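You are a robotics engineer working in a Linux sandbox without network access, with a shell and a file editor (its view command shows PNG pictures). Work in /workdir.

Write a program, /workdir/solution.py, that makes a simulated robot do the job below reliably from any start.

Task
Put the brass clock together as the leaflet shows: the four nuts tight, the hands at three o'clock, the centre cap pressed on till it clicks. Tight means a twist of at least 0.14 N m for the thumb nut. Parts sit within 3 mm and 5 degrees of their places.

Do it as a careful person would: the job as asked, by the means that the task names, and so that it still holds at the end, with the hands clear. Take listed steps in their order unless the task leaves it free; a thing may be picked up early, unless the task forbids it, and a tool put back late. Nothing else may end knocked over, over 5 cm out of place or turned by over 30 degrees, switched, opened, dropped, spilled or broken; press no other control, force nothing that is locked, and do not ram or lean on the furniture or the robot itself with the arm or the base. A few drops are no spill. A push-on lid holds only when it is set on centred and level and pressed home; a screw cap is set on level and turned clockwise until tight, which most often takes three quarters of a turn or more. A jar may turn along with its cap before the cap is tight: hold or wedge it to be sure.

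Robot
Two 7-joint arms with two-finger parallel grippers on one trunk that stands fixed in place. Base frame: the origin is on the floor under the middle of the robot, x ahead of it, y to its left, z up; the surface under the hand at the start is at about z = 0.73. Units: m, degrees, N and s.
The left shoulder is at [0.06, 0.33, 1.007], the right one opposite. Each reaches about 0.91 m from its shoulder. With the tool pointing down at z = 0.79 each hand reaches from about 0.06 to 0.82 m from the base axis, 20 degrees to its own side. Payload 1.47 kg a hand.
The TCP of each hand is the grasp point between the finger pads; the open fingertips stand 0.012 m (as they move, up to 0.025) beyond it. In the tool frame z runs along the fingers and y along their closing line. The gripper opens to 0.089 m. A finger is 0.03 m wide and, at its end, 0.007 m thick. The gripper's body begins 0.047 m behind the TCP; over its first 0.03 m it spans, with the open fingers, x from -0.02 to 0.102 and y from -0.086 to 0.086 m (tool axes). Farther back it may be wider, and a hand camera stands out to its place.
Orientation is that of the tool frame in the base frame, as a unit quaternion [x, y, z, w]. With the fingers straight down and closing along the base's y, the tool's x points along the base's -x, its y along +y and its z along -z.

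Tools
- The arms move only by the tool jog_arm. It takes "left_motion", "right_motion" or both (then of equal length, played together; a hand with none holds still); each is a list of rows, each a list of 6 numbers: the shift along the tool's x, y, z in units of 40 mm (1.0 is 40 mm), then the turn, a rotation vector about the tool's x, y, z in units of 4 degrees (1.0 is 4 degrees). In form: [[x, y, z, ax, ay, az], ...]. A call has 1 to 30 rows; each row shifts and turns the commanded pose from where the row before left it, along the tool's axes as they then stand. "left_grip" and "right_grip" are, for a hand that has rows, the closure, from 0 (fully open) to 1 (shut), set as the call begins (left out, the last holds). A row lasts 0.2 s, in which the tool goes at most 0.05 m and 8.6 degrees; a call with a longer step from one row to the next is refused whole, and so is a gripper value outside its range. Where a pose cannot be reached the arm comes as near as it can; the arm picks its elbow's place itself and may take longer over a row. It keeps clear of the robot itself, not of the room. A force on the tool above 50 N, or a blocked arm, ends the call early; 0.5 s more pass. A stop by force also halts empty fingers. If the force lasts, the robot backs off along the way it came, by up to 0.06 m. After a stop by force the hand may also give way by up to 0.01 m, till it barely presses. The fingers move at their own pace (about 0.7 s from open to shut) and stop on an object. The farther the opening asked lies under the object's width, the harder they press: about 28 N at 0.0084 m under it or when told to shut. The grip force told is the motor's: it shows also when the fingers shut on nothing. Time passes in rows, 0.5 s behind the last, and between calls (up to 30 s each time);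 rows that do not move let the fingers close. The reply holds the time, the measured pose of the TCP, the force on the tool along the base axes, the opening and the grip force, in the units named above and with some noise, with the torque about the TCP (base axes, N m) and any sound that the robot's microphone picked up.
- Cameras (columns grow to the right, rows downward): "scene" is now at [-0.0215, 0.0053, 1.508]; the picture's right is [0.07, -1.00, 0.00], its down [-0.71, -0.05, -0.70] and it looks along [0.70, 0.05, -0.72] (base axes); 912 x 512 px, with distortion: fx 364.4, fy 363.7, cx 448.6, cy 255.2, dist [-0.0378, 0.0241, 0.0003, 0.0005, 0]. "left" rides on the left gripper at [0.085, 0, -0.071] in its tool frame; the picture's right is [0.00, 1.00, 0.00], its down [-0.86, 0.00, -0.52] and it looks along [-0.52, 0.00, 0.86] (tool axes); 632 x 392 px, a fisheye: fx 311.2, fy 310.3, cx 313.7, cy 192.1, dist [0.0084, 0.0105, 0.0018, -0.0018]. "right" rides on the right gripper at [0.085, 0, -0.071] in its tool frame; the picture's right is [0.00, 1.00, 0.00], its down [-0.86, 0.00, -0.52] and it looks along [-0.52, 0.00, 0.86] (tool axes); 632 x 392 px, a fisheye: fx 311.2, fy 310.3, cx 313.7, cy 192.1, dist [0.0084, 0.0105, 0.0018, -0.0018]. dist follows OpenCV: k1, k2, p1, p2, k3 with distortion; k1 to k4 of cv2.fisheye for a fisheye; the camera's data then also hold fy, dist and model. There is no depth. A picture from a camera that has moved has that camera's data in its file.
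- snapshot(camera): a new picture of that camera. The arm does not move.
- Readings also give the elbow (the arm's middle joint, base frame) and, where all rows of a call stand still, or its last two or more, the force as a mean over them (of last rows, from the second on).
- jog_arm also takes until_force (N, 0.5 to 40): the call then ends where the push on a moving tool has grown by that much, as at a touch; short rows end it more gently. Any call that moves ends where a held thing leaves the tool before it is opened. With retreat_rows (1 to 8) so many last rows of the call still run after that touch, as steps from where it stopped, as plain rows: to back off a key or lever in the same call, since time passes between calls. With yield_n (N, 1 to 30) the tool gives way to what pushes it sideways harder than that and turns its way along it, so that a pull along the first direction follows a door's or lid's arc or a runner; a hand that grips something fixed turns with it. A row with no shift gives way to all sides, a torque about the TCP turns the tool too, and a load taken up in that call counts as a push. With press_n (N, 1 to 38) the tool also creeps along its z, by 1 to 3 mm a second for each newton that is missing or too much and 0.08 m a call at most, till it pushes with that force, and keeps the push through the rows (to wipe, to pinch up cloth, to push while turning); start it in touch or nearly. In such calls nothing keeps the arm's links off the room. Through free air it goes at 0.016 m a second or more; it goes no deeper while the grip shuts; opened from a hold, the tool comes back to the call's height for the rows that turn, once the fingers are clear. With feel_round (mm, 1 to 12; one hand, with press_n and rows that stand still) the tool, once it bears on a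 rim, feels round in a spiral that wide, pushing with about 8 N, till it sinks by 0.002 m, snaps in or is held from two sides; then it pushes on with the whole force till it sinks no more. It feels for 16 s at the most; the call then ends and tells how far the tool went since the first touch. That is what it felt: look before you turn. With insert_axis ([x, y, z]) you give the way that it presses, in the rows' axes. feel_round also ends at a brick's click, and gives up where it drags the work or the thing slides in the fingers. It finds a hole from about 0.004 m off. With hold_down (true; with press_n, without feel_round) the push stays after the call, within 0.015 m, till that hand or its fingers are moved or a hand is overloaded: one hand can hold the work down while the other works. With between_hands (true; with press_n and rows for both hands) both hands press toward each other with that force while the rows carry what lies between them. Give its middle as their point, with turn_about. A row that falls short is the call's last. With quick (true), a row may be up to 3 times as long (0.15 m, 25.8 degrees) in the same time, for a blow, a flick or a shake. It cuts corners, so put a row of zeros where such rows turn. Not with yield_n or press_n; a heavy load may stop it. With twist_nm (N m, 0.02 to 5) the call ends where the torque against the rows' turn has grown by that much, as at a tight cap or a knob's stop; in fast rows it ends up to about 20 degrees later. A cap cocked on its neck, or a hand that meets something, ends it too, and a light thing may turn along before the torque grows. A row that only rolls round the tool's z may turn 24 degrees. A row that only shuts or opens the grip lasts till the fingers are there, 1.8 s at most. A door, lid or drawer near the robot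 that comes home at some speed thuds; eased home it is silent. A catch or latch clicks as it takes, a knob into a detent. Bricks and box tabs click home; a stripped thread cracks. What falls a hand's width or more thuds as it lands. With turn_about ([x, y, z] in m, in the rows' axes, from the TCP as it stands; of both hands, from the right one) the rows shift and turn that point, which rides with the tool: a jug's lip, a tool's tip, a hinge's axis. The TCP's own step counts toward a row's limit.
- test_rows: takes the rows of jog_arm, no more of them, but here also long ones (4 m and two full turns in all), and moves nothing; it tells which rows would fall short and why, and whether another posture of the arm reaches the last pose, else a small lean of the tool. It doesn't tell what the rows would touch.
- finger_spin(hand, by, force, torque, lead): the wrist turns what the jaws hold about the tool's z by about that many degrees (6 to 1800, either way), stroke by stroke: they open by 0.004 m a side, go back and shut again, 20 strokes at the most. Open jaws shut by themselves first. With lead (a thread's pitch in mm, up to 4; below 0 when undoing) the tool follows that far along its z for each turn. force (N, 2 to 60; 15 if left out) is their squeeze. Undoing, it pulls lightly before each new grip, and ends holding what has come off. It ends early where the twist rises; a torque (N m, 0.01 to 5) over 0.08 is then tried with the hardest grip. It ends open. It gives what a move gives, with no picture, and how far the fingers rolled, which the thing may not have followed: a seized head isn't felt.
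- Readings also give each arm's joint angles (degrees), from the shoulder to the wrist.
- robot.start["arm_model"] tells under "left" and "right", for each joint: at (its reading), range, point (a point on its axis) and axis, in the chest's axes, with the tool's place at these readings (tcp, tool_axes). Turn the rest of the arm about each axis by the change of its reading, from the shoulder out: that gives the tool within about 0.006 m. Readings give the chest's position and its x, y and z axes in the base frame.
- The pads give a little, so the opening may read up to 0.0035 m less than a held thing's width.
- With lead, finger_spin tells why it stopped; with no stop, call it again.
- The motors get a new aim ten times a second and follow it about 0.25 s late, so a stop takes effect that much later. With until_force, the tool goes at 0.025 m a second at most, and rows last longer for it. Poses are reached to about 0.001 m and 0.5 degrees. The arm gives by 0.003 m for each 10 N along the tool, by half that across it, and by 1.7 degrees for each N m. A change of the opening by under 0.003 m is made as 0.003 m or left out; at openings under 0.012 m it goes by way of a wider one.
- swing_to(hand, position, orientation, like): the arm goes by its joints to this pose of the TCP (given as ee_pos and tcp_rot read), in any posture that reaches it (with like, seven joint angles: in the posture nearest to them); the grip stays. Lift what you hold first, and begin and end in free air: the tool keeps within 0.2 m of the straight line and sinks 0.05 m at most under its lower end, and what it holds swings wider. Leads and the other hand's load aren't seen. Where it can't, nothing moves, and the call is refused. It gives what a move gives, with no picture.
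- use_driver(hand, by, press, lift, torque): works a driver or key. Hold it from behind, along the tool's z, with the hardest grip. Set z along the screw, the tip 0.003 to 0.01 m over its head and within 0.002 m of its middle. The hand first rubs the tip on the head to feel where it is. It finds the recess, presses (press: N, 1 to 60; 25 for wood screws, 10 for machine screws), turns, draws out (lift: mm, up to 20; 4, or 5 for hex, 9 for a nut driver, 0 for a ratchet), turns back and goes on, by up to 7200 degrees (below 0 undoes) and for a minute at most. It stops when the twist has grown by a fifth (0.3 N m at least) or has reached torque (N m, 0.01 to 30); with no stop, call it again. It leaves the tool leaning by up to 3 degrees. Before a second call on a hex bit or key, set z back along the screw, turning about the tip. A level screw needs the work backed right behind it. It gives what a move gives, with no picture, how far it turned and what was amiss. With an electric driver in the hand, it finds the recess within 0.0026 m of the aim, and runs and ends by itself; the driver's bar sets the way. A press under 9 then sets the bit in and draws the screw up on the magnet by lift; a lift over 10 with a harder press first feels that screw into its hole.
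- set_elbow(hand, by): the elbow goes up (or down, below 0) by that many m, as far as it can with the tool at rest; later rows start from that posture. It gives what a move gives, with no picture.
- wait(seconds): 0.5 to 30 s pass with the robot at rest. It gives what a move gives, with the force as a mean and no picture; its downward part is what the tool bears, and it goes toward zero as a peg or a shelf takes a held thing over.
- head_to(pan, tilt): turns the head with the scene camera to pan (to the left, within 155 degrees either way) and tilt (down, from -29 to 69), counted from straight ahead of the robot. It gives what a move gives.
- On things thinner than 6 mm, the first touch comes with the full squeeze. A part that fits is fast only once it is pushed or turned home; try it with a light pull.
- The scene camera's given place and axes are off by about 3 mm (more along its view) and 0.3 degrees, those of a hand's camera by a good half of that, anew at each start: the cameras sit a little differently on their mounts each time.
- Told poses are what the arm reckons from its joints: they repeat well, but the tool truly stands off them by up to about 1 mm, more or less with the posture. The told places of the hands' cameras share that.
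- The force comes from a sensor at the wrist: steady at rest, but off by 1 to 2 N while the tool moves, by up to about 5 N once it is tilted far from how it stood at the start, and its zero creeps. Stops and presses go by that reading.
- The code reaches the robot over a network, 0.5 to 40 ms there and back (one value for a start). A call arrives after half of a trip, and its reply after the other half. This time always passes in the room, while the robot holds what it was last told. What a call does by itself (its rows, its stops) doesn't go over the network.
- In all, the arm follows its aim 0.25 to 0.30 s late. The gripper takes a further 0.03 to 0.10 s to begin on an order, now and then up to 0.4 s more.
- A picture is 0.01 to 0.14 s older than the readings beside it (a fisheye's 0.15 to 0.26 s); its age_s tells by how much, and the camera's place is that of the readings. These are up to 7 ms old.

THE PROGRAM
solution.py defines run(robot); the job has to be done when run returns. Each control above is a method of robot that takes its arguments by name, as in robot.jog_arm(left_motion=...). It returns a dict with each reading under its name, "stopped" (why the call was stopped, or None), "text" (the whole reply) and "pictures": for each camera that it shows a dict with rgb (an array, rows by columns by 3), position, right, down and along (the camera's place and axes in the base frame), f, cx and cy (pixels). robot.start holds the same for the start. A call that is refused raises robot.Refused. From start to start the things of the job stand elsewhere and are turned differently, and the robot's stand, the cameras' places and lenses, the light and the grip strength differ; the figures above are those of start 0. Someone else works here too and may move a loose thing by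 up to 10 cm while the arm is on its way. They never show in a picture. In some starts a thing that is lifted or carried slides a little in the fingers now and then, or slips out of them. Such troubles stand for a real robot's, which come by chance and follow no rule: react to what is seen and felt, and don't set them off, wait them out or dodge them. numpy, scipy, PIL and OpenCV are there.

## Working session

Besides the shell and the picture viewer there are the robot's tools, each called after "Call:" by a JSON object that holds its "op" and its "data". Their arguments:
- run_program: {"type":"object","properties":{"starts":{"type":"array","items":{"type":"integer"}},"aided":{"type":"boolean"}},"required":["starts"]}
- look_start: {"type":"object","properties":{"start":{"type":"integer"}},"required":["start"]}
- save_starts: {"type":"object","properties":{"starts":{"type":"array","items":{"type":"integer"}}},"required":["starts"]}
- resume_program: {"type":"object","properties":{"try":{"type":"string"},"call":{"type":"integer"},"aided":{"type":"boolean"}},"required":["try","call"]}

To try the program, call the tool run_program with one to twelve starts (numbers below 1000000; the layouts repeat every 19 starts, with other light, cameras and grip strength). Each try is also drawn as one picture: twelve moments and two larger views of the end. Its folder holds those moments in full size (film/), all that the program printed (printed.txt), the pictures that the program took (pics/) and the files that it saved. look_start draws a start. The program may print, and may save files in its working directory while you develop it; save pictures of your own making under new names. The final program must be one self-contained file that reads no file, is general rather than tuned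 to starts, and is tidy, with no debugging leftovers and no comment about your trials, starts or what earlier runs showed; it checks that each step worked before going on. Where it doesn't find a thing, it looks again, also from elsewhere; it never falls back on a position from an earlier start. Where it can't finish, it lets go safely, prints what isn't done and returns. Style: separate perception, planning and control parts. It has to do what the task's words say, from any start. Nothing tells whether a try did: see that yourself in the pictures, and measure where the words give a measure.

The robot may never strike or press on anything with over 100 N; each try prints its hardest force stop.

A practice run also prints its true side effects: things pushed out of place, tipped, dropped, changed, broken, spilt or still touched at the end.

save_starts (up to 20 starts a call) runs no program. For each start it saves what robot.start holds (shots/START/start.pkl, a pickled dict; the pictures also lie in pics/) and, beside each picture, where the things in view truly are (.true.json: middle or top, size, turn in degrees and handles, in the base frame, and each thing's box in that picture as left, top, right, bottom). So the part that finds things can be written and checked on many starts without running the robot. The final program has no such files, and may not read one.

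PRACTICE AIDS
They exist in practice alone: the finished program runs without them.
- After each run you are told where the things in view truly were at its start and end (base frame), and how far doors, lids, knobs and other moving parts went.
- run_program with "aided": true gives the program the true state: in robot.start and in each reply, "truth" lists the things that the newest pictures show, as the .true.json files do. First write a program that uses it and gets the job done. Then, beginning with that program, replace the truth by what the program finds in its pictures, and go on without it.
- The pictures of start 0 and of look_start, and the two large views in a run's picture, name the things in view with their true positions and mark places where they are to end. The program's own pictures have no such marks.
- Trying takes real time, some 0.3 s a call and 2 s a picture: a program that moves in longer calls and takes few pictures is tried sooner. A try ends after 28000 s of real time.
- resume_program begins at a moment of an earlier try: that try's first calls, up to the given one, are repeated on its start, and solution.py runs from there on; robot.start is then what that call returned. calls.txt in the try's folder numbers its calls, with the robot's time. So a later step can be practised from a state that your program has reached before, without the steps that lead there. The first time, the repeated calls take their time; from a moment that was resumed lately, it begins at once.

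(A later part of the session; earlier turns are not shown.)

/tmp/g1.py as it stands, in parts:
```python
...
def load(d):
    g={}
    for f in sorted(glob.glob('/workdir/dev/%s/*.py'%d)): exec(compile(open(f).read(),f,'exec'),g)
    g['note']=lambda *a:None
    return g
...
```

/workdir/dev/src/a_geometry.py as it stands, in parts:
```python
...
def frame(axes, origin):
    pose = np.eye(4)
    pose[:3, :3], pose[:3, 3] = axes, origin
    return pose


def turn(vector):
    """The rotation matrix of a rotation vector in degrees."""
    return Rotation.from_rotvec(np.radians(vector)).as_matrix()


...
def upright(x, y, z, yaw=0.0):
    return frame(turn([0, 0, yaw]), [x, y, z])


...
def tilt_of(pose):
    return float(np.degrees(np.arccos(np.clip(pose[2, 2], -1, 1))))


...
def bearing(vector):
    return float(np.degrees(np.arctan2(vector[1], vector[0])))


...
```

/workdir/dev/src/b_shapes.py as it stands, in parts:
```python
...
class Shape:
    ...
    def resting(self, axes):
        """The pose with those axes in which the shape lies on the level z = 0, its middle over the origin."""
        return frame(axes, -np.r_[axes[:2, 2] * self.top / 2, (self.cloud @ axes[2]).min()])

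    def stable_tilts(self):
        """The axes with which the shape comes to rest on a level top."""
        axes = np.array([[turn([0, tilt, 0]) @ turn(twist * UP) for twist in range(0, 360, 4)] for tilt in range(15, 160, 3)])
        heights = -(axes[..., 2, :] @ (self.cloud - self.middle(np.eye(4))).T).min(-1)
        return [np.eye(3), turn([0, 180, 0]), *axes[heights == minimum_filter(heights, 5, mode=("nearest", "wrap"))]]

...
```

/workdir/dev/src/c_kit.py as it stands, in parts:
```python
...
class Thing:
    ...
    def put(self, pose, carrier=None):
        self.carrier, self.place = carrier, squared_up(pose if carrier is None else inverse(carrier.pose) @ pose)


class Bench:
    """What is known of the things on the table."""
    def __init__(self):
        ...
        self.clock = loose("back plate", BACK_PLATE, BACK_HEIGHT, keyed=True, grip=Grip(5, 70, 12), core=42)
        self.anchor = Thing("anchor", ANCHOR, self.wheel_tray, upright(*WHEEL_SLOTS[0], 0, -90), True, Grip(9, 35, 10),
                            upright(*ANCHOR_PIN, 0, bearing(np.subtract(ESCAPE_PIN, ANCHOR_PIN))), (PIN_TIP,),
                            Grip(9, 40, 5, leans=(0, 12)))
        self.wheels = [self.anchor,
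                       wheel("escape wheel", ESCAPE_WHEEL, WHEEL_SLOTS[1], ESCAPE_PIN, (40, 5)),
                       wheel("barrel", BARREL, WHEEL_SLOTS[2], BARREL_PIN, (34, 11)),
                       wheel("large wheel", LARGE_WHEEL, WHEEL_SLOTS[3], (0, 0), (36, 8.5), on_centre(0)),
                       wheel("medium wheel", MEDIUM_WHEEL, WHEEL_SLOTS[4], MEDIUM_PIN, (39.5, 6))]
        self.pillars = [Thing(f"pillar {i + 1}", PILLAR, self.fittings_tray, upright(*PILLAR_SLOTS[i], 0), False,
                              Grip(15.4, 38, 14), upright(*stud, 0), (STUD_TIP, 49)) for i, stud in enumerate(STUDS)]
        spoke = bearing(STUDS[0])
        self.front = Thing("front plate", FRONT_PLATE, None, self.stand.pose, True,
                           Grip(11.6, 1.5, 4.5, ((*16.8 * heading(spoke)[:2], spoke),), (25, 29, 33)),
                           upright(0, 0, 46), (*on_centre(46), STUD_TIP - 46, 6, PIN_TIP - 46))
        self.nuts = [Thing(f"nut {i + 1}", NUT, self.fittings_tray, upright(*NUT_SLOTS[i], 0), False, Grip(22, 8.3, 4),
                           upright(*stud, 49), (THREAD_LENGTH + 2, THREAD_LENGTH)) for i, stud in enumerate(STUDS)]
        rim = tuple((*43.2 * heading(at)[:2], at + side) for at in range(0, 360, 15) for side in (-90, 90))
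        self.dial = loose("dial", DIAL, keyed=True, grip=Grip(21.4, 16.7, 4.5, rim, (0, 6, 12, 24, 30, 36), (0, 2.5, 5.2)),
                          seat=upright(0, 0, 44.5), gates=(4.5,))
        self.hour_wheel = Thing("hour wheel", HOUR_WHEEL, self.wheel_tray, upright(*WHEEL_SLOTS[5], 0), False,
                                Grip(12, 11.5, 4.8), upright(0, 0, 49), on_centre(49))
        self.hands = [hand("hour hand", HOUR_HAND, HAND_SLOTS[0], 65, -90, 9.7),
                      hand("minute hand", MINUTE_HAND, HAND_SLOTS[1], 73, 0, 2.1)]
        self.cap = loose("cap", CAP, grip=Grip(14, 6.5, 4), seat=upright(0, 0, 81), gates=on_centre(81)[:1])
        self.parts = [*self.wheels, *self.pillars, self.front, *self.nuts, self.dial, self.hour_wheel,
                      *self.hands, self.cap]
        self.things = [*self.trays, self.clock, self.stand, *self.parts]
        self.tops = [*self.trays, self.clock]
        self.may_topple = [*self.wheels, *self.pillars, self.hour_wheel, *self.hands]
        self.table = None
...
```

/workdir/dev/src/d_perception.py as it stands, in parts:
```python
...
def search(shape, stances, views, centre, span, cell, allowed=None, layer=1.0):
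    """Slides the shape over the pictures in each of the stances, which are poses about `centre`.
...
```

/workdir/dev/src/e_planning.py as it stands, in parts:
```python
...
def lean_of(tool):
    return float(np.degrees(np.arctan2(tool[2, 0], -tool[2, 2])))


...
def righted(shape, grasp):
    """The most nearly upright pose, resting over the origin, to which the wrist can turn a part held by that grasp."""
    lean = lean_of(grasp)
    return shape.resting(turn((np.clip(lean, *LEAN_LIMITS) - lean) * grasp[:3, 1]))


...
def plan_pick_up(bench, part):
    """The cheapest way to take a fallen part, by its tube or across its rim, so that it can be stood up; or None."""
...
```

```bash
cd /workdir && sed -n '/calibrate the right/,$p' runs/024_start30/notes.txt | cut -c1-220
```

```text
c78 v12 == done calibrate the right camera t=141
c83 v13 take anchor left yaw 5 lean -0 (604.96 402.46 743.94 yaw -84.55) s0.95 n176 [-0.16 1.58 -0.06]
c91 v14   gripped w 9.9 off [-0.38 -0.39 0.20] F [0.00 -0.30 0.80] (604.80 402.91 744.03 yaw -84.56) s0.95 n80 moved [-0.16 0.45 0.03]
c91 v14   in hand [0.18 -0.04 15.07] plan [-0.00 -0.00 15.31]
c95 v14   SOUND heard: thud
c96 v14   SOUND heard: thud, thud
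c99 v15 DROP anchor [-3.33 -0.81 0.00] [([200.0, 1136.0, 10.0], 101)]
c99 v15 SETBACK dropped for the test
c100 v15 LOST anchor (603.58 406.00 851.83 yaw -84.53 tilt 0.7)
c119 v20 find anchor (560.44 426.44 730.00 yaw -110.72) s0.31 n173 (656.90 404.35 744.00 yaw 5.93) s0.34 n173 (604.96 402.46 744.00 yaw 0.00) s0.00 n0 was (604.96 402.46 744.00 yaw -84.55)
c128 v23   examined anchor (609.86 263.64 746.31 yaw -75.93 tilt 6.7) s0.32 n340 middle [612.05 262.19 768.61] heading -34
c137 v26   examined anchor (614.59 288.24 742.03 yaw 86.06 tilt 7.1) s0.22 n460 middle [611.82 288.52 764.31] heading 174
c140 v27 take anchor left yaw 17 lean 5 (602.41 402.99 744.01 yaw -84.55) s0.04 n178 [-2.54 0.53 0.01]
c140 v27 SETBACK the anchor is not where it was
c158 v31 find anchor (560.15 426.23 730.00 yaw -17.61) s0.30 n169 (656.84 406.42 744.00 yaw 1.82) s0.37 n174 (604.96 402.46 744.00 yaw 0.00) s0.00 n0 was (604.96 402.46 744.00 yaw -84.55)
c167 v34   examined anchor (739.23 390.83 763.89 yaw -71.64 tilt 115.9) s0.39 n295 middle [719.13 388.80 754.09] heading -174
c176 v37   examined anchor (724.74 391.19 743.41 yaw 153.99 tilt 6.7) s0.21 n428 middle [725.79 388.78 765.70] heading -66
c179 v38 take anchor left yaw 17 lean 5 (602.47 402.69 744.01 yaw -84.55) s0.04 n178 [-2.48 0.22 0.01]
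c179 v38 SETBACK the anchor is not where it was
c197 v42 find anchor (552.95 -90.04 730.00 yaw 44.53) s0.61 n170 (672.14 380.46 744.00 yaw -41.06) s0.40 n157 (562.79 -91.90 744.00 yaw 117.11) s0.61 n87 was (604.96 402.46 744.00 yaw -84.55)
c206 v45   examined anchor (684.01 377.11 742.66 yaw 87.73 tilt 7.3) s0.37 n203 middle [685.89 374.98 764.93] heading -49
c215 v48   examined anchor (689.74 376.14 742.88 yaw 74.95 tilt 1.6) s0.22 n423 middle [689.57 375.55 765.33] heading -106
c217 v48 SETBACK the left arm fell short of its target
c220 v48 SETBACK the left arm fell short of its target
c223 v48 SETBACK the left arm fell short of its target
c226 v48 SETBACK the left arm fell short of its target
c229 v48 SETBACK the left arm fell short of its target
c232 v48 SETBACK the left arm fell short of its target
c235 v48 SETBACK the left arm fell short of its target
c235 v48 GAVE UP
c242 v49 take escape wheel left yaw 5 lean -0 (613.53 313.16 743.93 yaw 5.43) s0.77 n100 [0.21 -1.42 -0.07]
c250 v50   gripped w 9.9 off [-0.89 -0.51 0.26] F [0.40 -0.10 0.90] (612.95 313.67 743.97 yaw 5.43) s0.75 n67 moved [-0.59 0.51 -0.03]
c250 v50   in hand [0.47 -0.09 20.07] plan [0.00 0.00 20.31]
c254 v50   SOUND heard: thud
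c258 v51 DROP escape wheel [-1.90 -1.01 0.00] [([661.0, 372.0, 756.0], 109)]
c258 v51 SETBACK dropped for the test
c259 v51 LOST escape wheel (612.27 311.15 852.03 yaw 5.43 tilt 1.1)
c278 v56 find escape wheel (526.71 378.38 730.00 yaw 0.00) s0.04 n104 (654.52 361.49 744.00 yaw -0.00) s0.54 n100 (613.53 313.16 744.00 yaw 0.00) s0.00 n0 was (613.53 313.16 744.00 yaw 5.43)
c287 v59   examined escape wheel (645.99 356.19 762.64 yaw 50.84 tilt 109.1) s0.70 n349 middle [659.45 372.59 755.30] heading 51
c296 v62   examined escape wheel (646.22 356.34 762.22 yaw 46.90 tilt 108.4) s0.68 n335 middle [659.97 372.62 755.15] heading 50
c299 v63 take escape wheel left yaw 50 lean -15 (646.05 356.18 762.57 yaw 45.92 tilt 108.4) s0.67 n106 [-0.18 -0.16 0.02]
c307 v64   gripped w 9.6 off [-0.44 -1.19 -1.14] F [-1.00 0.90 3.20] (645.52 354.47 762.60 yaw 45.54 tilt 108.4) s0.32 n13 moved [-0.53 -1.71 0.04]
c307 v64   in hand [6.43 2.28 24.38] plan [7.47 -0.00 22.90]
c307 v64 park (599.94 486.74 732.14 yaw 14.75 tilt 28.1)
c312 v64   set down [1.24 -1.36 -1.38] [0.60 0.00 1.50] lean 65 (599.94 486.74 732.14 yaw 14.75 tilt 28.1)
c315 v64 SETBACK the escape wheel is not where it was
c333 v68 find escape wheel (606.31 485.86 730.00 yaw -0.00) s0.41 n99 (577.71 425.81 744.00 yaw -0.00) s0.27 n100 (599.94 486.74 744.00 yaw 0.00) s0.00 n0 was (599.94 486.74 732.14 yaw 14.75 tilt 28.1)
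c342 v71   examined escape wheel (601.74 488.17 733.69 yaw 29.53 tilt 39.5) s0.68 n388 middle [614.30 494.96 751.01] heading 28
c351 v74   examined escape wheel (602.09 487.88 734.04 yaw 22.16 tilt 39.6) s0.64 n389 middle [614.71 494.64 751.33] heading 28
c354 v75 take escape wheel left yaw 28 lean -15 (602.45 487.76 734.03 yaw 22.46 tilt 39.6) s0.74 n129 [0.35 -0.12 -0.01]
c362 v76   gripped w 9.6 off [-1.25 -0.32 -0.04] F [0.60 -0.10 0.40] (603.92 488.90 733.99 yaw 22.55 tilt 39.6) s0.74 n43 moved [1.48 1.15 -0.05]
c362 v76   in hand [-0.25 -0.02 4.61] plan [-3.30 -0.00 4.99]
c362 v76 park (670.00 500.00 730.00 yaw 15.00)
c367 v76   set down [0.68 0.83 2.51] [0.60 0.10 0.60] lean 25 (670.00 500.00 730.00 yaw 15.00)
c373 v77 take escape wheel left yaw 15 lean 0 (668.13 500.69 729.98 yaw 15.00) s0.81 n99 [-1.87 0.69 -0.02]
c381 v78   gripped w 9.1 off [-0.52 -1.10 0.40] F [0.70 -0.10 0.50] (668.07 501.72 730.01 yaw 15.00) s0.75 n64 moved [-0.06 1.03 0.01]
c381 v78   in hand [0.81 -0.03 19.90] plan [0.00 0.00 20.31]
c386 v79   hold 0.70 unmoved 0.73 ref 0.75 64 [0.01 0.04 0.04] [-0.42 0.07 0.00]
c386 v79   clock (617.10 3.01 746.53 yaw -0.80) s0.91 n745 [-1.02 -0.47 0.53]
c387 v79 SETBACK the left arm fell short of its target
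c393 v80   hold 0.78 unmoved 0.70 ref 0.75 64 [0.02 0.03 0.06] [-0.39 -0.17 0.00]
c393 v80   clock (617.25 3.03 746.51 yaw -0.83) s0.88 n765 [0.15 0.02 0.51]
c394 v80 SETBACK the left arm fell short of its target
c399 v81   hold 0.72 unmoved 0.73 ref 0.75 65 [0.02 0.04 0.04] [-0.30 -0.17 0.00]
c399 v81   clock (617.37 3.08 746.54 yaw -0.82) s0.88 n765 [0.11 0.05 0.54]
c400 v81 SETBACK the left arm fell short of its target
c405 v82   hold 0.78 unmoved 0.77 ref 0.75 65 [0.00 0.03 0.03] [-0.20 -0.34 -0.00]
c405 v82   clock (617.09 3.01 746.44 yaw -0.83) s0.88 n763 [-0.27 -0.06 0.44]
c406 v82 SETBACK the left arm fell short of its target
c411 v83   hold 0.72 unmoved 0.72 ref 0.75 64 [-0.01 0.05 0.03] [-0.19 0.11 0.00]
c411 v83   clock (617.22 3.12 746.55 yaw -0.77) s0.87 n766 [0.13 0.11 0.55]
c412 v83 SETBACK the left arm fell short of its target
c417 v84   hold 0.77 unmoved 0.70 ref 0.75 65 [0.01 0.01 0.01] [-0.23 -0.65 -0.00]
c417 v84   clock (617.07 3.06 746.35 yaw -0.83) s0.90 n765 [-0.15 -0.06 0.35]
c418 v84 SETBACK the left arm fell short of its target
c423 v85   hold 0.69 unmoved 0.72 ref 0.75 65 [0.02 0.02 0.02] [-0.17 -0.61 -0.00]
c423 v85   clock (617.11 2.92 746.54 yaw -0.80) s0.91 n763 [0.03 -0.14 0.54]
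c424 v85 SETBACK the left arm fell short of its target
c429 v86   hold 0.72 unmoved 0.75 ref 0.75 65 [0.01 0.03 0.03] [-0.24 -0.38 -0.00]
c429 v86   clock (617.18 3.04 746.54 yaw -0.82) s0.88 n763 [0.07 0.13 0.54]
c430 v86 SETBACK the left arm fell short of its target
c430 v86 GAVE UP
c432 v86 park (640.00 120.00 730.00 yaw -15.00)
c435 v86   set down [-0.31 -1.78 0.60] [0.40 -0.10 0.60] lean -0 (640.00 120.00 730.00 yaw -15.00)
c443 v87 take barrel left yaw 5 lean -0 (697.64 411.20 743.99 yaw 5.43) s0.91 n187 [0.72 -1.44 -0.01]
c451 v88   gripped w 9.9 off [-0.61 -0.39 0.20] F [0.40 -0.30 0.70] (697.51 411.69 743.94 yaw 5.43) s0.84 n117 moved [-0.12 0.49 -0.06]
c451 v88   in hand [0.61 -0.05 14.16] plan [0.00 0.00 14.31]
c455 v88   SOUND heard: thud
c459 v89 DROP barrel [1.34 -0.32 0.00] [([836.0, 482.0, 753.0], 0)]
c459 v89 SETBACK dropped for the test
c460 v89 LOST barrel (700.09 410.73 852.62 yaw 5.43 tilt 3.6)
c479 v94 find barrel (818.00 472.84 730.00 yaw -0.00) s0.29 n172 (714.87 310.11 744.00 yaw 0.00) s0.50 n180 (697.64 411.20 744.00 yaw 0.00) s0.00 n0 was (697.64 411.20 744.00 yaw 5.43)
c488 v97   examined barrel (834.62 481.03 731.44 yaw 150.00 tilt 0.6) s0.72 n353 middle [834.81 481.16 753.89] heading 36
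c497 v100   examined barrel (835.26 481.54 731.36 yaw -20.10 tilt 0.2) s0.74 n595 middle [835.33 481.49 753.81] heading -35
c500 v101 take barrel left yaw 10 lean 24 (835.51 481.43 730.03 yaw -20.10) s0.98 n200 [0.25 -0.12 0.03]
c508 v102   gripped w 9.9 off [-0.43 0.43 0.16] F [0.20 0.00 0.40] (835.79 481.12 730.06 yaw -20.10) s0.81 n117 moved [0.28 -0.30 0.06]
c508 v102   in hand [-0.79 -0.09 19.16] plan [-1.48 0.00 19.29]
c513 v103   hold 0.81 unmoved 0.77 ref 0.81 118 [0.17 0.02 0.98] [0.06 -0.02 -0.00]
c513 v103   clock (616.43 3.22 746.15 yaw -0.75) s0.78 n812 [-0.75 0.18 0.15]
c517 v104   hold 0.86 unmoved 0.83 ref 0.81 118 [0.16 -0.02 0.93] [-0.11 -0.02 -0.00]
c517 v104   clock (616.63 2.96 746.03 yaw -0.90) s0.87 n664 [0.21 -0.26 0.03]
c521 v104   sink 3.00 [0.06 -0.07 0.16] F [0.60 -0.40 0.70]
c526 v105   clock (616.68 3.09 746.25 yaw -0.86) s0.83 n657 [0.04 0.12 0.25]
c526 v105   seated 0.75 159 (-0.07 -0.31 2.09 yaw 0.00)
c526 v105 == done put on the barrel t=1048
c529 v106 take large wheel left yaw 5 lean -0 (706.44 316.39 744.15 yaw 5.43) s0.92 n159 [0.53 -1.67 0.15]
c537 v107   gripped w 9.9 off [-0.53 0.05 0.14] F [0.60 -0.20 0.50] (706.45 316.32 744.00 yaw 5.43) s0.83 n94 moved [0.01 -0.06 -0.00]
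c537 v107   in hand [0.56 -0.03 16.67] plan [0.00 0.00 16.81]
c541 v107   SOUND heard: thud
c545 v108 DROP large wheel [-2.44 1.85 0.00] []
c545 v108 SETBACK dropped for the test
c546 v108 LOST large wheel (704.13 318.15 852.23 yaw 5.34 tilt 1.1)
c565 v113 find large wheel (766.14 304.10 730.00 yaw -0.00) s0.04 n159 (637.73 352.85 744.00 yaw 0.00) s0.39 n159 (706.44 316.39 744.00 yaw 0.00) s0.00 n0 was (706.44 316.39 744.00 yaw 5.43)
c566 v113 SETBACK the left arm fell short of its target
c569 v113 SETBACK the left arm fell short of its target
c572 v113 SETBACK the left arm fell short of its target
c575 v113 SETBACK the left arm fell short of its target
c578 v113 SETBACK the left arm fell short of its target
c581 v113 SETBACK the left arm fell short of its target
c584 v113 SETBACK the left arm fell short of its target
c587 v113 SETBACK the left arm fell short of its target
c590 v113 SETBACK the left arm fell short of its target
c590 v113 GAVE UP
c596 v113 END []
```

```bash
cd /workdir && cat /tmp/show.py; python /tmp/show.py runs/024_start29 640 668 right | cut -c1-330; python /tmp/show.py runs/024_start29 792 800 right | cut -c1-530;  python /tmp/show.py runs/024_start30 213 218 right | cut -c1-530; python /tmp/show.py runs/024_start30 562 567 right | cut -c1-530
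```

```text
import sys,re
run,a,b,skip=sys.argv[1],int(sys.argv[2]),int(sys.argv[3]),sys.argv[4]
n=0
for l in open('/workdir/runs/%s/log.txt'%run):
    if l[0]!=' ':
        n=int(l.split()[0])
        if a<=n<=b: print(l.strip()[:110],end=' ')
    elif a<=n<=b:
        ps=[p.strip() for p in l.split('|')]
        print('::',' | '.join(re.sub(r'^(left|right)_','',p) for p in ps if not p.startswith(skip) and not any(w in p for w in ('time_s','torque:','gripper_force','mean force','tcp_rot')))[:420])Traceback (most recent call last):
  File "/tmp/show.py", line 4, in <module>
    for l in open('/workdir/runs/%s/log.txt'%run):
             ~~~~^^^^^^^^^^^^^^^^^^^^^^^^^^^^^^^^
FileNotFoundError: [Errno 2] No such file or directory: '/workdir/runs/runs/024_start29/log.txt'
Traceback (most recent call last):
  File "/tmp/show.py", line 4, in <module>
    for l in open('/workdir/runs/%s/log.txt'%run):
             ~~~~^^^^^^^^^^^^^^^^^^^^^^^^^^^^^^^^
FileNotFoundError: [Errno 2] No such file or directory: '/workdir/runs/runs/024_start29/log.txt'
Traceback (most recent call last):
  File "/tmp/show.py", line 4, in <module>
    for l in open('/workdir/runs/%s/log.txt'%run):
             ~~~~^^^^^^^^^^^^^^^^^^^^^^^^^^^^^^^^
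FileNotFoundError: [Errno 2] No such file or directory: '/workdir/runs/runs/024_start30/log.txt'
Traceback (most recent call last):
  File "/tmp/show.py", line 4, in <module>
    for l in open('/workdir/runs/%s/log.txt'%run):
             ~~~~^^^^^^^^^^^^^^^^^^^^^^^^^^^^^^^^
FileNotFoundError: [Errno 2] No such file or directory: '/workdir/runs/runs/024_start30/log.txt'
```

```bash
cd /workdir && python - <<'E'
import pickle,glob,numpy as np
f=sorted(glob.glob('shots/*/start.pkl'))[0]; s=pickle.load(open(f,'rb'))
print(f, s.keys())
import pprint; pprint.pprint(s['arm_model'],width=200)
E
```

```text
shots/0/start.pkl dict_keys(['stopped', 'text', 'time_s', 'left_ee_pos', 'left_tcp_rot', 'left_force', 'left_wrist_torque', 'left_grip_width', 'left_gripper_force', 'left_joint angles', 'left_elbow', 'right_ee_pos', 'right_tcp_rot', 'right_force', 'right_wrist_torque', 'right_grip_width', 'right_gripper_force', 'right_joint angles', 'right_elbow', 'chest position', 'chest axes', 'head pan, tilt', 'pictures', 'arm_model'])
{'left': {'at': [54.01, -10.75, -24.53, 112.82, -4.45, 76.93, -149.2],
          'axis': [[0.0, 0.0, -1.0], [0.8091, 0.5876, 0.0], [0.1096, -0.1509, -0.9825], [0.4965, 0.8646, -0.0774], [-0.8362, 0.5003, 0.2246], [0.513, 0.8584, -0.0019], [-0.0004, 0.0024, 1.0]],
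          'point': [[0.06, 0.33, 0.0], [0.06, 0.33, 0.0], [0.0279, 0.3742, 0.2879], [0.0731, 0.3491, 0.2968], [0.3776, 0.1741, 0.2951], [0.3776, 0.1741, 0.2951], [0.4428, 0.1349, 0.1982]],
          'range': [[-175.0, 175.0], [-116.0, 118.0], [-175.0, 175.0], [-3.0, 181.0], [-175.0, 175.0], [-95.0, 178.0], [-175.0, 175.0]],
          'slides': [False, False, False, False, False, False, False],
          'tcp': [0.4429, 0.1345, 0.0484],
          'tool_axes': [[-1.0, 0.0011, -0.0004], [0.0011, 1.0, -0.0024], [0.0004, -0.0024, -1.0]]},
 'right': {'at': [107.69, -40.09, -87.02, 102.87, -40.54, 82.07, -151.63],
           'axis': [[0.0, 0.0, 1.0], [-0.9527, -0.3039, 0.0], [0.1957, -0.6135, 0.765], [-0.2818, 0.712, 0.6431], [0.8721, 0.4695, -0.1377], [-0.4741, 0.8805, -0.0009], [0.0008, -0.0006, -1.0]],
           'point': [[0.06, -0.33, 0.0], [0.06, -0.33, 0.0], [0.1173, -0.5098, 0.2242], [0.1667, -0.4918, 0.2259], [0.4964, -0.3715, 0.2371], [0.4964, -0.3715, 0.2371], [0.5634, -0.3355, 0.1402]],
           'range': [[-175.0, 175.0], [-116.0, 118.0], [-175.0, 175.0], [-3.0, 181.0], [-175.0, 175.0], [-95.0, 178.0], [-175.0, 175.0]],
           'slides': [False, False, False, False, False, False, False],
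           'tcp': [0.5635, -0.3356, -0.0096],
           'tool_axes': [[-1.0, 0.0011, -0.0008], [0.0011, 1.0, -0.0006], [0.0008, -0.0006, -1.0]]}}
```

```bash
cd /workdir && python /tmp/show.py 024_start29 640 668 right | cut -c1-430; echo; python /tmp/show.py 024_start29 792 800 right | cut -c1-530; echo; python /tmp/show.py 024_start30 213 218 right | cut -c1-530; echo; python /tmp/show.py 024_start30 562 567 right | cut -c1-530
```

```text
640 wait {'seconds': 0.5} :: ee_pos: [0.694, 0.4007, 0.7819] | force: [0.2, -0.5, -0.2] | grip_width: 0.0099 | joint angles: [142.5, -56.0, -140.2, 77.0, -20.2, 60.3, 86.0]
641 snapshot {'camera': 'left'} :: taken
642 jog_arm {'left_motion': 7} :: ee_pos: [0.6947, 0.4004, 0.8116] | force: [0.0, -0.6, -0.6] | grip_width: 0.0099 | joint angles: [141.9, -53.7, -138.7, 76.2, -19.6, 63.5, 86.4]
643 jog_arm {'left_motion': 7} :: ee_pos: [0.6944, 0.4003, 0.8906] | force: [0.2, -0.7, -0.9] | grip_width: 0.0099 | joint angles: [141.0, -49.0, -135.2, 71.4, -18.0, 72.8, 87.1]
644 jog_arm {'left_motion': 22} :: ee_pos: [0.6626, 0.4594, 0.8989] | force: [0.4, -0.3, -0.6] | grip_width: 0.0099 | joint angles: [121.6, -27.2, -130.0, 113.1, -49.8, 29.3, 41.8]
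645 jog_arm {'left_motion': 9} :: ee_pos: [0.6624, 0.4593, 0.7896] | force: [0.1, -0.2, -0.5] | grip_width: 0.0099 | joint angles: [134.3, -37.6, -146.7, 111.5, -68.7, 19.7, 58.1]
646 jog_arm {'until_force': 3.0, 'left_motion': 19} :: ee_pos: [0.6633, 0.4596, 0.7773] | force: [0.2, -0.5, -0.1] | grip_width: 0.0099 | joint angles: [135.2, -39.3, -147.9, 110.6, -71.1, 19.2, 60.0] | stopped in row 16 (left hand): the force on the tool changed by as much as was asked; the commanded pose now lies on the row's line, as far along as the tool got
647 jog_arm {'left_motion': 1, 'left_grip': 0.5354330708661418} :: ee_pos: [0.6633, 0.4596, 0.7773] | force: [0.1, -0.6, -0.1] | grip_width: 0.0408 | joint angles: [135.2, -39.3, -147.9, 110.6, -71.1, 19.2, 60.1]
648 jog_arm {'left_motion': 4} :: ee_pos: [0.6627, 0.4598, 0.7953] | force: [0.1, -0.4, -0.4] | grip_width: 0.0408 | joint angles: [133.1, -37.3, -145.2, 111.6, -68.1, 20.6, 57.3]
649 jog_arm {'left_motion': 7} :: ee_pos: [0.6625, 0.459, 0.8813] | force: [0.4, -0.4, -0.2] | grip_width: 0.0408 | joint angles: [124.2, -28.4, -133.3, 113.3, -52.2, 27.5, 43.9]
650 jog_arm {'left_motion': 7, 'left_grip': 0.595050618672666} :: ee_pos: [0.6441, 0.4554, 0.8771] | force: [-0.2, -0.4, -0.5] | grip_width: 0.036 | joint angles: [128.5, -41.4, -127.5, 90.5, -35.3, 66.0, 24.2]
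651 wait {'seconds': 0.5} :: ee_pos: [0.6443, 0.4552, 0.8773] | force: [0.0, -0.6, -0.7] | grip_width: 0.036 | joint angles: [128.5, -41.3, -127.5, 90.5, -35.3, 65.9, 24.2]
652 snapshot {'camera': 'left'} :: taken
653 jog_arm {'left_motion': 2, 'left_grip': 0.8200224971878516} :: ee_pos: [0.6622, 0.4595, 0.877] | force: [-0.1, -1.1, -0.8] | grip_width: 0.016 | joint angles: [131.3, -44.8, -128.5, 84.6, -36.1, 68.3, 22.9]
654 jog_arm {'left_motion': 12} :: ee_pos: [0.6623, 0.4592, 0.8132] | force: [-0.1, -0.9, -0.5] | grip_width: 0.016 | joint angles: [132.8, -49.1, -132.4, 87.6, -39.3, 61.2, 24.7]
655 jog_arm {'left_motion': 2} :: ee_pos: [0.6621, 0.4603, 0.8082] | force: [0.0, -0.5, -0.8] | grip_width: 0.016 | joint angles: [132.8, -49.5, -132.6, 87.7, -39.6, 60.7, 24.9]
656 jog_arm {'left_motion': 2} :: ee_pos: [0.661, 0.4604, 0.8035] | force: [0.2, -0.8, -0.5] | grip_width: 0.016 | joint angles: [132.7, -49.8, -132.7, 88.1, -40.0, 60.1, 25.1]
657 jog_arm {'until_force': 3.0, 'left_motion': 7} :: ee_pos: [0.6612, 0.4602, 0.7897] | force: [0.0, -0.5, -0.3] | grip_width: 0.016 | joint angles: [133.1, -51.1, -133.4, 88.2, -41.0, 58.9, 25.6]
658 jog_arm {'left_motion': 1, 'left_grip': 1.0} :: ee_pos: [0.6612, 0.4602, 0.7897] | force: [0.1, -0.3, -0.3] | grip_width: 0.0099 | joint angles: [133.1, -51.1, -133.4, 88.2, -41.0, 58.9, 25.6]
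659 wait {'seconds': 0.5} :: ee_pos: [0.6612, 0.4602, 0.7897] | force: [0.1, -0.4, -0.3] | grip_width: 0.0099 | joint angles: [133.1, -51.1, -133.4, 88.2, -41.0, 58.9, 25.6]
660 snapshot {'camera': 'left'} :: taken
661 jog_arm {'left_motion': 7} :: ee_pos: [0.6615, 0.4604, 0.8209] | force: [0.1, -0.7, -0.8] | grip_width: 0.0099 | joint angles: [132.0, -48.8, -131.2, 87.4, -39.4, 62.2, 24.7]
662 jog_arm {'left_motion': 8} :: ee_pos: [0.6616, 0.4598, 0.9124] | force: [0.2, -0.6, -0.9] | grip_width: 0.0099 | joint angles: [131.2, -42.6, -127.2, 81.9, -34.1, 72.4, 21.7]
663 jog_arm {'left_motion': 24} :: ee_pos: [0.6337, 0.0046, 0.9121] | force: [0.2, -0.6, -0.9] | grip_width: 0.0099 | joint angles: [175.2, -62.5, -107.7, 63.0, -57.7, 88.1, 25.0]
664 wait {'seconds': 0.5} :: ee_pos: [0.6335, 0.0048, 0.9121] | force: [0.2, -0.7, -0.9] | grip_width: 0.0099 | joint angles: [175.2, -62.5, -107.8, 63.1, -57.6, 88.1, 25.0]
665 snapshot {'camera': 'left'} :: taken
666 jog_arm {'left_motion': 3} :: ee_pos: [0.6381, 0.0019, 0.912] | force: [0.0, -0.9, -1.0] | grip_width: 0.0099 | joint angles: [175.2, -71.2, -93.8, 59.8, -71.7, 96.0, 26.8] | left hand out of reach, approached as far as the arm can: row 2 (row 2: joint 1 at its end (1 is at the shoulder); short by 0.009 m and 0.0 degrees)
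667 wait {'seconds': 0.5} :: ee_pos: [0.638, 0.0018, 0.9123] | force: [0.1, -0.8, -1.0] | grip_width: 0.0099 | joint angles: [175.1, -71.2, -93.9, 59.8, -71.6, 96.0, 26.7]
668 wait {'seconds': 0.5} :: ee_pos: [0.638, 0.0018, 0.9122] | force: [0.1, -0.7, -1.0] | grip_width: 0.0099 | joint angles: [175.1, -71.2, -93.9, 59.8, -71.6, 96.0, 26.7]

792 snapshot {'camera': 'left'} :: taken
793 jog_arm {'left_motion': 7} :: ee_pos: [0.8773, 0.4283, 0.8021] | force: [0.4, -0.2, -0.5] | grip_width: 0.0573 | joint angles: [-15.9, 67.3, 15.2, 55.3, -13.4, 24.4, -3.9]
794 jog_arm {'left_motion': 8} :: ee_pos: [0.8772, 0.4287, 0.895] | force: [0.3, -0.2, -0.6] | grip_width: 0.0573 | joint angles: [-16.3, 58.8, 16.2, 55.4, -12.0, 32.8, -4.2]
795 jog_arm {'left_motion': 30} :: ee_pos: [0.8212, 0.4526, 0.8929] | force: [0.6, -0.7, -1.3] | grip_width: 0.0573 | joint angles: [-8.1, 71.0, 4.3, 21.6, -10.7, 74.2, 23.1] | left hand out of reach, approached as far as the arm can: row 13 (row 13: the arm is stretched; short by 0.003 m and 3.0 degrees)
796 wait {'seconds': 0.5} :: ee_pos: [0.8215, 0.4525, 0.8931] | force: [0.2, -0.4, -0.6] | grip_width: 0.0573 | joint angles: [-8.2, 71.0, 4.3, 21.7, -10.7, 74.1, 23.1]
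797 jog_arm {'left_motion': 2} :: ee_pos: [0.8212, 0.4522, 0.8964] | force: [0.3, -0.3, -0.7] | grip_width: 0.0573 | joint angles: [-8.1, 69.8, 3.6, 23.4, -10.0, 73.6, 23.0]
798 wait {'seconds': 0.5} :: ee_pos: [0.8212, 0.4523, 0.8964] | force: [0.1, -0.2, -0.7] | grip_width: 0.0573 | joint angles: [-8.1, 69.8, 3.6, 23.3, -10.0, 73.6, 23.0]
799 jog_arm {'left_motion': 29} :: ee_pos: [0.8036, 0.4571, 0.8953] | force: [0.0, -0.3, -0.7] | grip_width: 0.0573 | joint angles: [-7.2, 69.1, -3.7, 23.4, -2.2, 77.9, 26.2] | left hand out of reach, approached as far as the arm can: row 7 (row 7: the arm is stretched; short by 0.004 m and 3.0 degrees)
800 wait {'seconds': 0.5} :: ee_pos: [0.8037, 0.456, 0.8947] | force: [0.3, -0.3, -0.6] | grip_width: 0.0573 | joint angles: [-7.1, 69.3, -3.7, 23.2, -2.2, 77.9, 26.3]

213 jog_arm {'left_motion': 21, 'left_grip': 0.0} :: ee_pos: [0.5842, 0.3676, 0.8809] | force: [0.4, -0.2, 0.8] | grip_width: 0.0888 | joint angles: [121.4, -10.3, -133.3, 137.7, -60.6, 1.9, 49.7]
214 wait {'seconds': 0.5} :: ee_pos: [0.5844, 0.3677, 0.8808] | force: [0.4, -0.1, 0.9] | grip_width: 0.0888 | joint angles: [121.4, -10.3, -133.3, 137.6, -60.6, 1.9, 49.7]
215 snapshot {'camera': 'left'} :: taken
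216 jog_arm {'left_motion': 30, 'left_grip': 0.595050618672666} :: ee_pos: [0.5786, -0.033, 0.8772] | force: [0.4, 0.1, 0.4] | grip_width: 0.0355 | joint angles: [172.6, -61.1, -108.9, 75.8, -52.7, 80.0, -74.9]
217 jog_arm {'left_motion': 8, 'left_grip': 0.595050618672666} :: ee_pos: [0.5784, -0.0535, 0.8768] | force: [0.5, 0.2, 0.6] | grip_width: 0.0355 | joint angles: [175.3, -73.9, -93.1, 70.0, -71.1, 92.1, -77.0] | left hand out of reach, approached as far as the arm can: row 3 (row 3: joint 1 at its end (1 is at the shoulder); short by 0.01 m and 3.0 degrees)
218 wait {'seconds': 0.5} :: ee_pos: [0.5783, -0.0536, 0.877] | force: [0.5, 0.0, 0.6] | grip_width: 0.0355 | joint angles: [175.3, -73.8, -93.2, 70.0, -71.0, 92.0, -77.0]

562 swing_to {'hand': 'right', 'position': [0.5, -0.36, 0.96], 'like': [0, 0, 0, 100, 0, 45, 0], 'orientation' :: ee_pos: [0.4999, 0.3598, 0.9598] | force: [0.3, 0.3, 0.3] | grip_width: 0.0888 | joint angles: [-3.4, -4.9, -0.5, 123.6, 0.1, 61.4, -4.2]
563 jog_arm {'left_motion': 9, 'left_grip': 0.0} :: ee_pos: [0.5772, 0.3166, 0.9097] | force: [0.2, -0.2, -0.2] | grip_width: 0.0888 | joint angles: [63.0, 9.3, -75.0, 139.2, -73.9, -15.1, 70.7]
564 wait {'seconds': 0.5} :: ee_pos: [0.5771, 0.3163, 0.9096] | force: [0.3, -0.3, 0.0] | grip_width: 0.0888 | joint angles: [62.5, 8.9, -74.3, 139.2, -73.9, -14.7, 70.6]
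565 snapshot {'camera': 'left'} :: taken
566 jog_arm {'left_motion': 23, 'left_grip': 0.0} :: ee_pos: [0.6618, 0.3106, 0.8875] | force: [0.4, -0.2, 0.2] | grip_width: 0.0888 | joint angles: [3.5, 72.8, -52.5, 21.3, -118.0, -86.8, 119.8] | left hand out of reach, approached as far as the arm can: row 15 (row 15: the arm is stretched; short by 0.01 m and 5.0 degrees)
567 wait {'seconds': 0.5} :: ee_pos: [0.662, 0.3112, 0.8875] | force: [0.1, 0.0, 0.2] | grip_width: 0.0888 | joint angles: [4.4, 71.9, -52.5, 23.8, -118.4, -86.2, 118.7]
```

```bash
cd /workdir && cat > /tmp/j1.py <<'E'
import re,glob,numpy as np
np.set_printoptions(suppress=True,linewidth=200,precision=0)
for side in ('left','right'):
    J=[]
    for f in glob.glob('/workdir/runs/022_*/log.txt'):
        L=open(f).read().split('\n')[8:]
        j=[eval(m.group(1)) for l in L for m in [re.search(side+r'_joint angles: (\[.*?\])',l)] if m]
        J+=j; j=np.array(j); print(side,f[-17:-8],j.min(0),j.max(0))
    J=np.array(J); print(side,np.percentile(J,[0,1,50,99,100],axis=0))
E
python /tmp/j1.py
```

```text
left 2_start17 [  -6.  -14.  -29.   52.  -34.    2. -146.] [ 37.  60.  36. 150.  14.  76. 144.]
left 2_start23 [ -10.  -23.  -31.   45.  -56.    2. -145.] [ 35.  63.  36. 157.  16.  78. 143.]
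left 2_start18 [  -5.  -13.  -25.   50.  -31.    1. -164.] [ 36.  60.  37. 150.  16.  77. 143.]
left 2_start16 [ -18.  -26.  -66.   45.  -67.   -8. -108.] [ 66.  59.  31. 158.   9.  80. 115.]
left 2_start15 [ -7. -27. -69.  17. -64. -12. -35.] [ 64.  73.  21. 156.   8.  83.  85.]
left 2_start24 [  -7.  -14.  -28.   44.  -32.    2. -145.] [ 45.  63.  36. 150.  16.  79. 143.]
left 2_start13 [  -6.  -13.  -24.   20.  -31.    1. -146.] [ 42.  72.  36. 150.  16.  81. 143.]
left 2_start21 [  -8.  -14.  -25.   59.  -31.    2. -147.] [ 36.  54.  37. 150.  15.  73. 141.]
left 2_start20 [  -8.  -13.  -24.   16.  -31.    1. -144.] [ 37.  74.  33. 150.  18.  86. 143.]
left 2_start26 [  -9.  -14.  -25.   52.  -32.    1. -144.] [ 35.  57.  36. 150.  16.  74. 144.]
left 2_start25 [  -8.  -13.  -28.   43.  -35.    2. -146.] [ 36.  59.  36. 150.  17.  82. 142.]
left 2_start22 [  -8.  -14.  -27.   40.  -32.    1. -144.] [ 36.  62.  36. 150.  17.  76. 144.]
left [[ -18.  -27.  -69.   16.  -67.  -12. -164.]
 [  -7.   -5.  -15.   47.  -31.   20.  -90.]
 [   2.   -5.   -2.  123.   -1.   61.   -4.]
 [  34.   61.   24.  132.    4.   76.   79.]
 [  66.   74.   37.  158.   18.   86.  144.]]
right 2_start17 [ -17.  -12.  -23.   48.  -34.    2. -145.] [ 54.  67.  42. 147.  20.  74. 162.]
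right 2_start23 [ -31.  -23.  -23.   54.  -61.   -8. -148.] [ 51.  65.  70. 162.  18.  78. 145.]
right 2_start18 [ -16.  -12.  -23.   40.  -34.    2. -146.] [ 52.  63.  43. 147.  19.  80. 161.]
right 2_start16 [ -18.  -23.  -10.   72.  -26.    2. -108.] [ 39.  45.  35. 158.   9.  70. 116.]
right 2_start15 [ -17.  -23.   -8.   47.  -26.    2. -108.] [ 39.  63.  34. 158.   8.  77. 117.]
right 2_start24 [ -19.  -12.  -23.   42.  -34.    2. -144.] [ 51.  64.  42. 147.  19.  75. 145.]
right 2_start13 [ -14.  -11.  -38.   44.  -33.    2. -145.] [ 61.  68.  42. 147.  26.  79. 175.]
right 2_start21 [ -15.  -11.  -22.   47.  -34.    2. -145.] [ 52.  69.  42. 147.  18.  75. 144.]
right 2_start20 [ -15.  -12.  -22.   50.  -34.    2. -145.] [ 51.  71.  42. 147.  16.  74. 144.]
right 2_start26 [ -16.  -12.  -23.   49.  -34.    2. -145.] [ 51.  60.  42. 147.  20.  72. 162.]
right 2_start25 [ -15.  -11.  -23.   57.  -33.    2. -145.] [ 51.  60.  42. 147.  19.  76. 144.]
right 2_start22 [ -16.  -12.  -36.   41.  -34.    2. -144.] [ 62.  62.  43. 147.  24.  76. 176.]
right [[ -31.  -23.  -38.   40.  -61.   -8. -148.]
 [ -14.   -5.  -17.   54.  -25.   17.  -62.]
 [   2.   -5.    3.  123.   -0.   61.   -4.]
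 [  45.   62.   33.  124.   12.   71.  143.]
 [  62.   71.   70.  162.   26.   80.  176.]]
```

```bash
cd /workdir && cat > /tmp/g4.py <<'E'
exec(open('/tmp/f1.py').read())
b=Bench()
for t in b.things: t.put(upright(5000,5000,730)) if t.carrier is None else None
named={t.name:t for t in b.things}
def lie(part):
    return [a for a in part.shape.stable_tilts()]
for name,ax in (('anchor',None),('pillar 1',90),('escape wheel',108),('hour wheel',127),('hour wheel',180),('hour hand',180),('medium wheel',142),('large wheel',135),('barrel',127)):
    part=named[name]
    if ax is None:
        axes=part.shape.stable_tilts(); print([round(tilt_of(frame(a,0))) for a in axes]); axes=min(axes,key=lambda a:abs(tilt_of(frame(a,0))-101))
    else: axes=turn([0,ax,0])
    for x,y in ((580,430),(660,480)):
        out=[]
        for h in range(0,181,30):
            pose=upright(x,y,730,h+bearing([x-60,y-330])-bearing(axes[:,2]))@part.shape.resting(axes); part.put(pose); part.fallen=True
            p=plan_pick_up(b,part)
            out.append('%3d: '%h+('NONE        ' if p is None else '%s %3.0f left %3.0f'%(p.side[0],lean_of(pose@p.grasp),tilt_of(righted(part.shape,p.grasp)))))
        print('%-12s'%name,round(tilt_of(pose)),x,' | '.join(out),flush=True)
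    part.put(upright(5000,5000,730))
E
python /tmp/g4.py
```

```text
[0, 180, 21, 21, 21, 21, 24, 24, 102, 102, 120]
anchor       102 580   0: l  -5 left  32 |  30: l  -5 left  32 |  60: l  -5 left  32 |  90: l  65 left   0 | 120: l  65 left   0 | 150: l  65 left   0 | 180: l  65 left   0
anchor       102 660   0: l  -5 left  32 |  30: l  -5 left  32 |  60: l  -5 left  32 |  90: l  65 left   0 | 120: l  65 left   0 | 150: l  65 left   0 | 180: l  65 left   0
pillar 1     90 580   0: l -25 left   0 |  30: l -25 left   0 |  60: l  65 left   0 |  90: l  65 left   0 | 120: l  65 left   0 | 150: l  65 left   0 | 180: l  65 left   0
pillar 1     90 660   0: l  -5 left  20 |  30: l  -5 left  20 |  60: l -25 left   0 |  90: l  65 left   0 | 120: l  65 left   0 | 150: l  65 left   0 | 180: l  65 left   0
escape wheel 108 580   0: l -25 left  18 |  30: l -35 left   8 |  60: l -35 left   8 |  90: l  65 left   0 | 120: l  65 left   0 | 150: l  65 left   0 | 180: l  65 left   0
escape wheel 108 660   0: l -15 left  28 |  30: l -15 left  28 |  60: l -25 left  18 |  90: l  65 left   0 | 120: l  65 left   0 | 150: l  65 left   0 | 180: l  65 left   0
hour wheel   127 580   0: l -15 left  47 |  30: l -15 left  47 |  60: l -15 left  47 |  90: l -15 left  47 | 120: l -15 left  47 | 150: l  15 left  67 | 180: l  15 left  67
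hour wheel   127 660   0: l -15 left  47 |  30: l -15 left  47 |  60: l -15 left  47 |  90: l -15 left  47 | 120: l -15 left  47 | 150: l  15 left  67 | 180: l  15 left  67
hour wheel   180 580   0: l  -5 left 110 |  30: l  -5 left 110 |  60: l  -5 left 110 |  90: l  -5 left 110 | 120: l  -5 left 110 | 150: l  -5 left 110 | 180: l  -5 left 110
hour wheel   180 660   0: l  -5 left 110 |  30: l  -5 left 110 |  60: l  -5 left 110 |  90: l  -5 left 110 | 120: l  -5 left 110 | 150: l  -5 left 110 | 180: l  -5 left 110
hour hand    180 580   0: l -15 left 100 |  30: l -15 left 100 |  60: l -15 left 100 |  90: l -15 left 100 | 120: l -15 left 100 | 150: l  15 left 120 | 180: l  15 left 120
hour hand    180 660   0: l -15 left 100 |  30: l -15 left 100 |  60: l -15 left 100 |  90: l -15 left 100 | 120: l -15 left 100 | 150: l  15 left 120 | 180: l  15 left 120
medium wheel 142 580   0: l -15 left  62 |  30: l -15 left  62 |  60: l -15 left  62 |  90: l -15 left  62 | 120: l -15 left  62 | 150: l   5 left  92 | 180: l   5 left  92
medium wheel 142 660   0: l  -5 left  72 |  30: l  -5 left  72 |  60: l -15 left  62 |  90: l -15 left  62 | 120: l -15 left  62 | 150: l   5 left  92 | 180: l   5 left  92
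large wheel  135 580   0: l  -5 left  65 |  30: l  -5 left  65 |  60: l  -5 left  65 |  90: l  -5 left  65 | 120: l  -5 left  65 | 150: l   5 left  85 | 180: l   5 left  85
large wheel  135 660   0: l  -5 left  65 |  30: l  -5 left  65 |  60: l  -5 left  65 |  90: l  -5 left  65 | 120: l  -5 left  65 | 150: l   5 left  85 | 180: l   5 left  85
barrel       127 580   0: l -35 left  27 |  30: l -35 left  27 |  60: l -35 left  27 |  90: l -35 left  27 | 120: l -35 left  27 | 150: l  45 left  37 | 180: l  45 left  37
barrel       127 660   0: l -15 left  47 |  30: l -15 left  47 |  60: l -25 left  37 |  90: l -35 left  27 | 120: l -35 left  27 | 150: l  45 left  37 | 180: l  45 left  37
```

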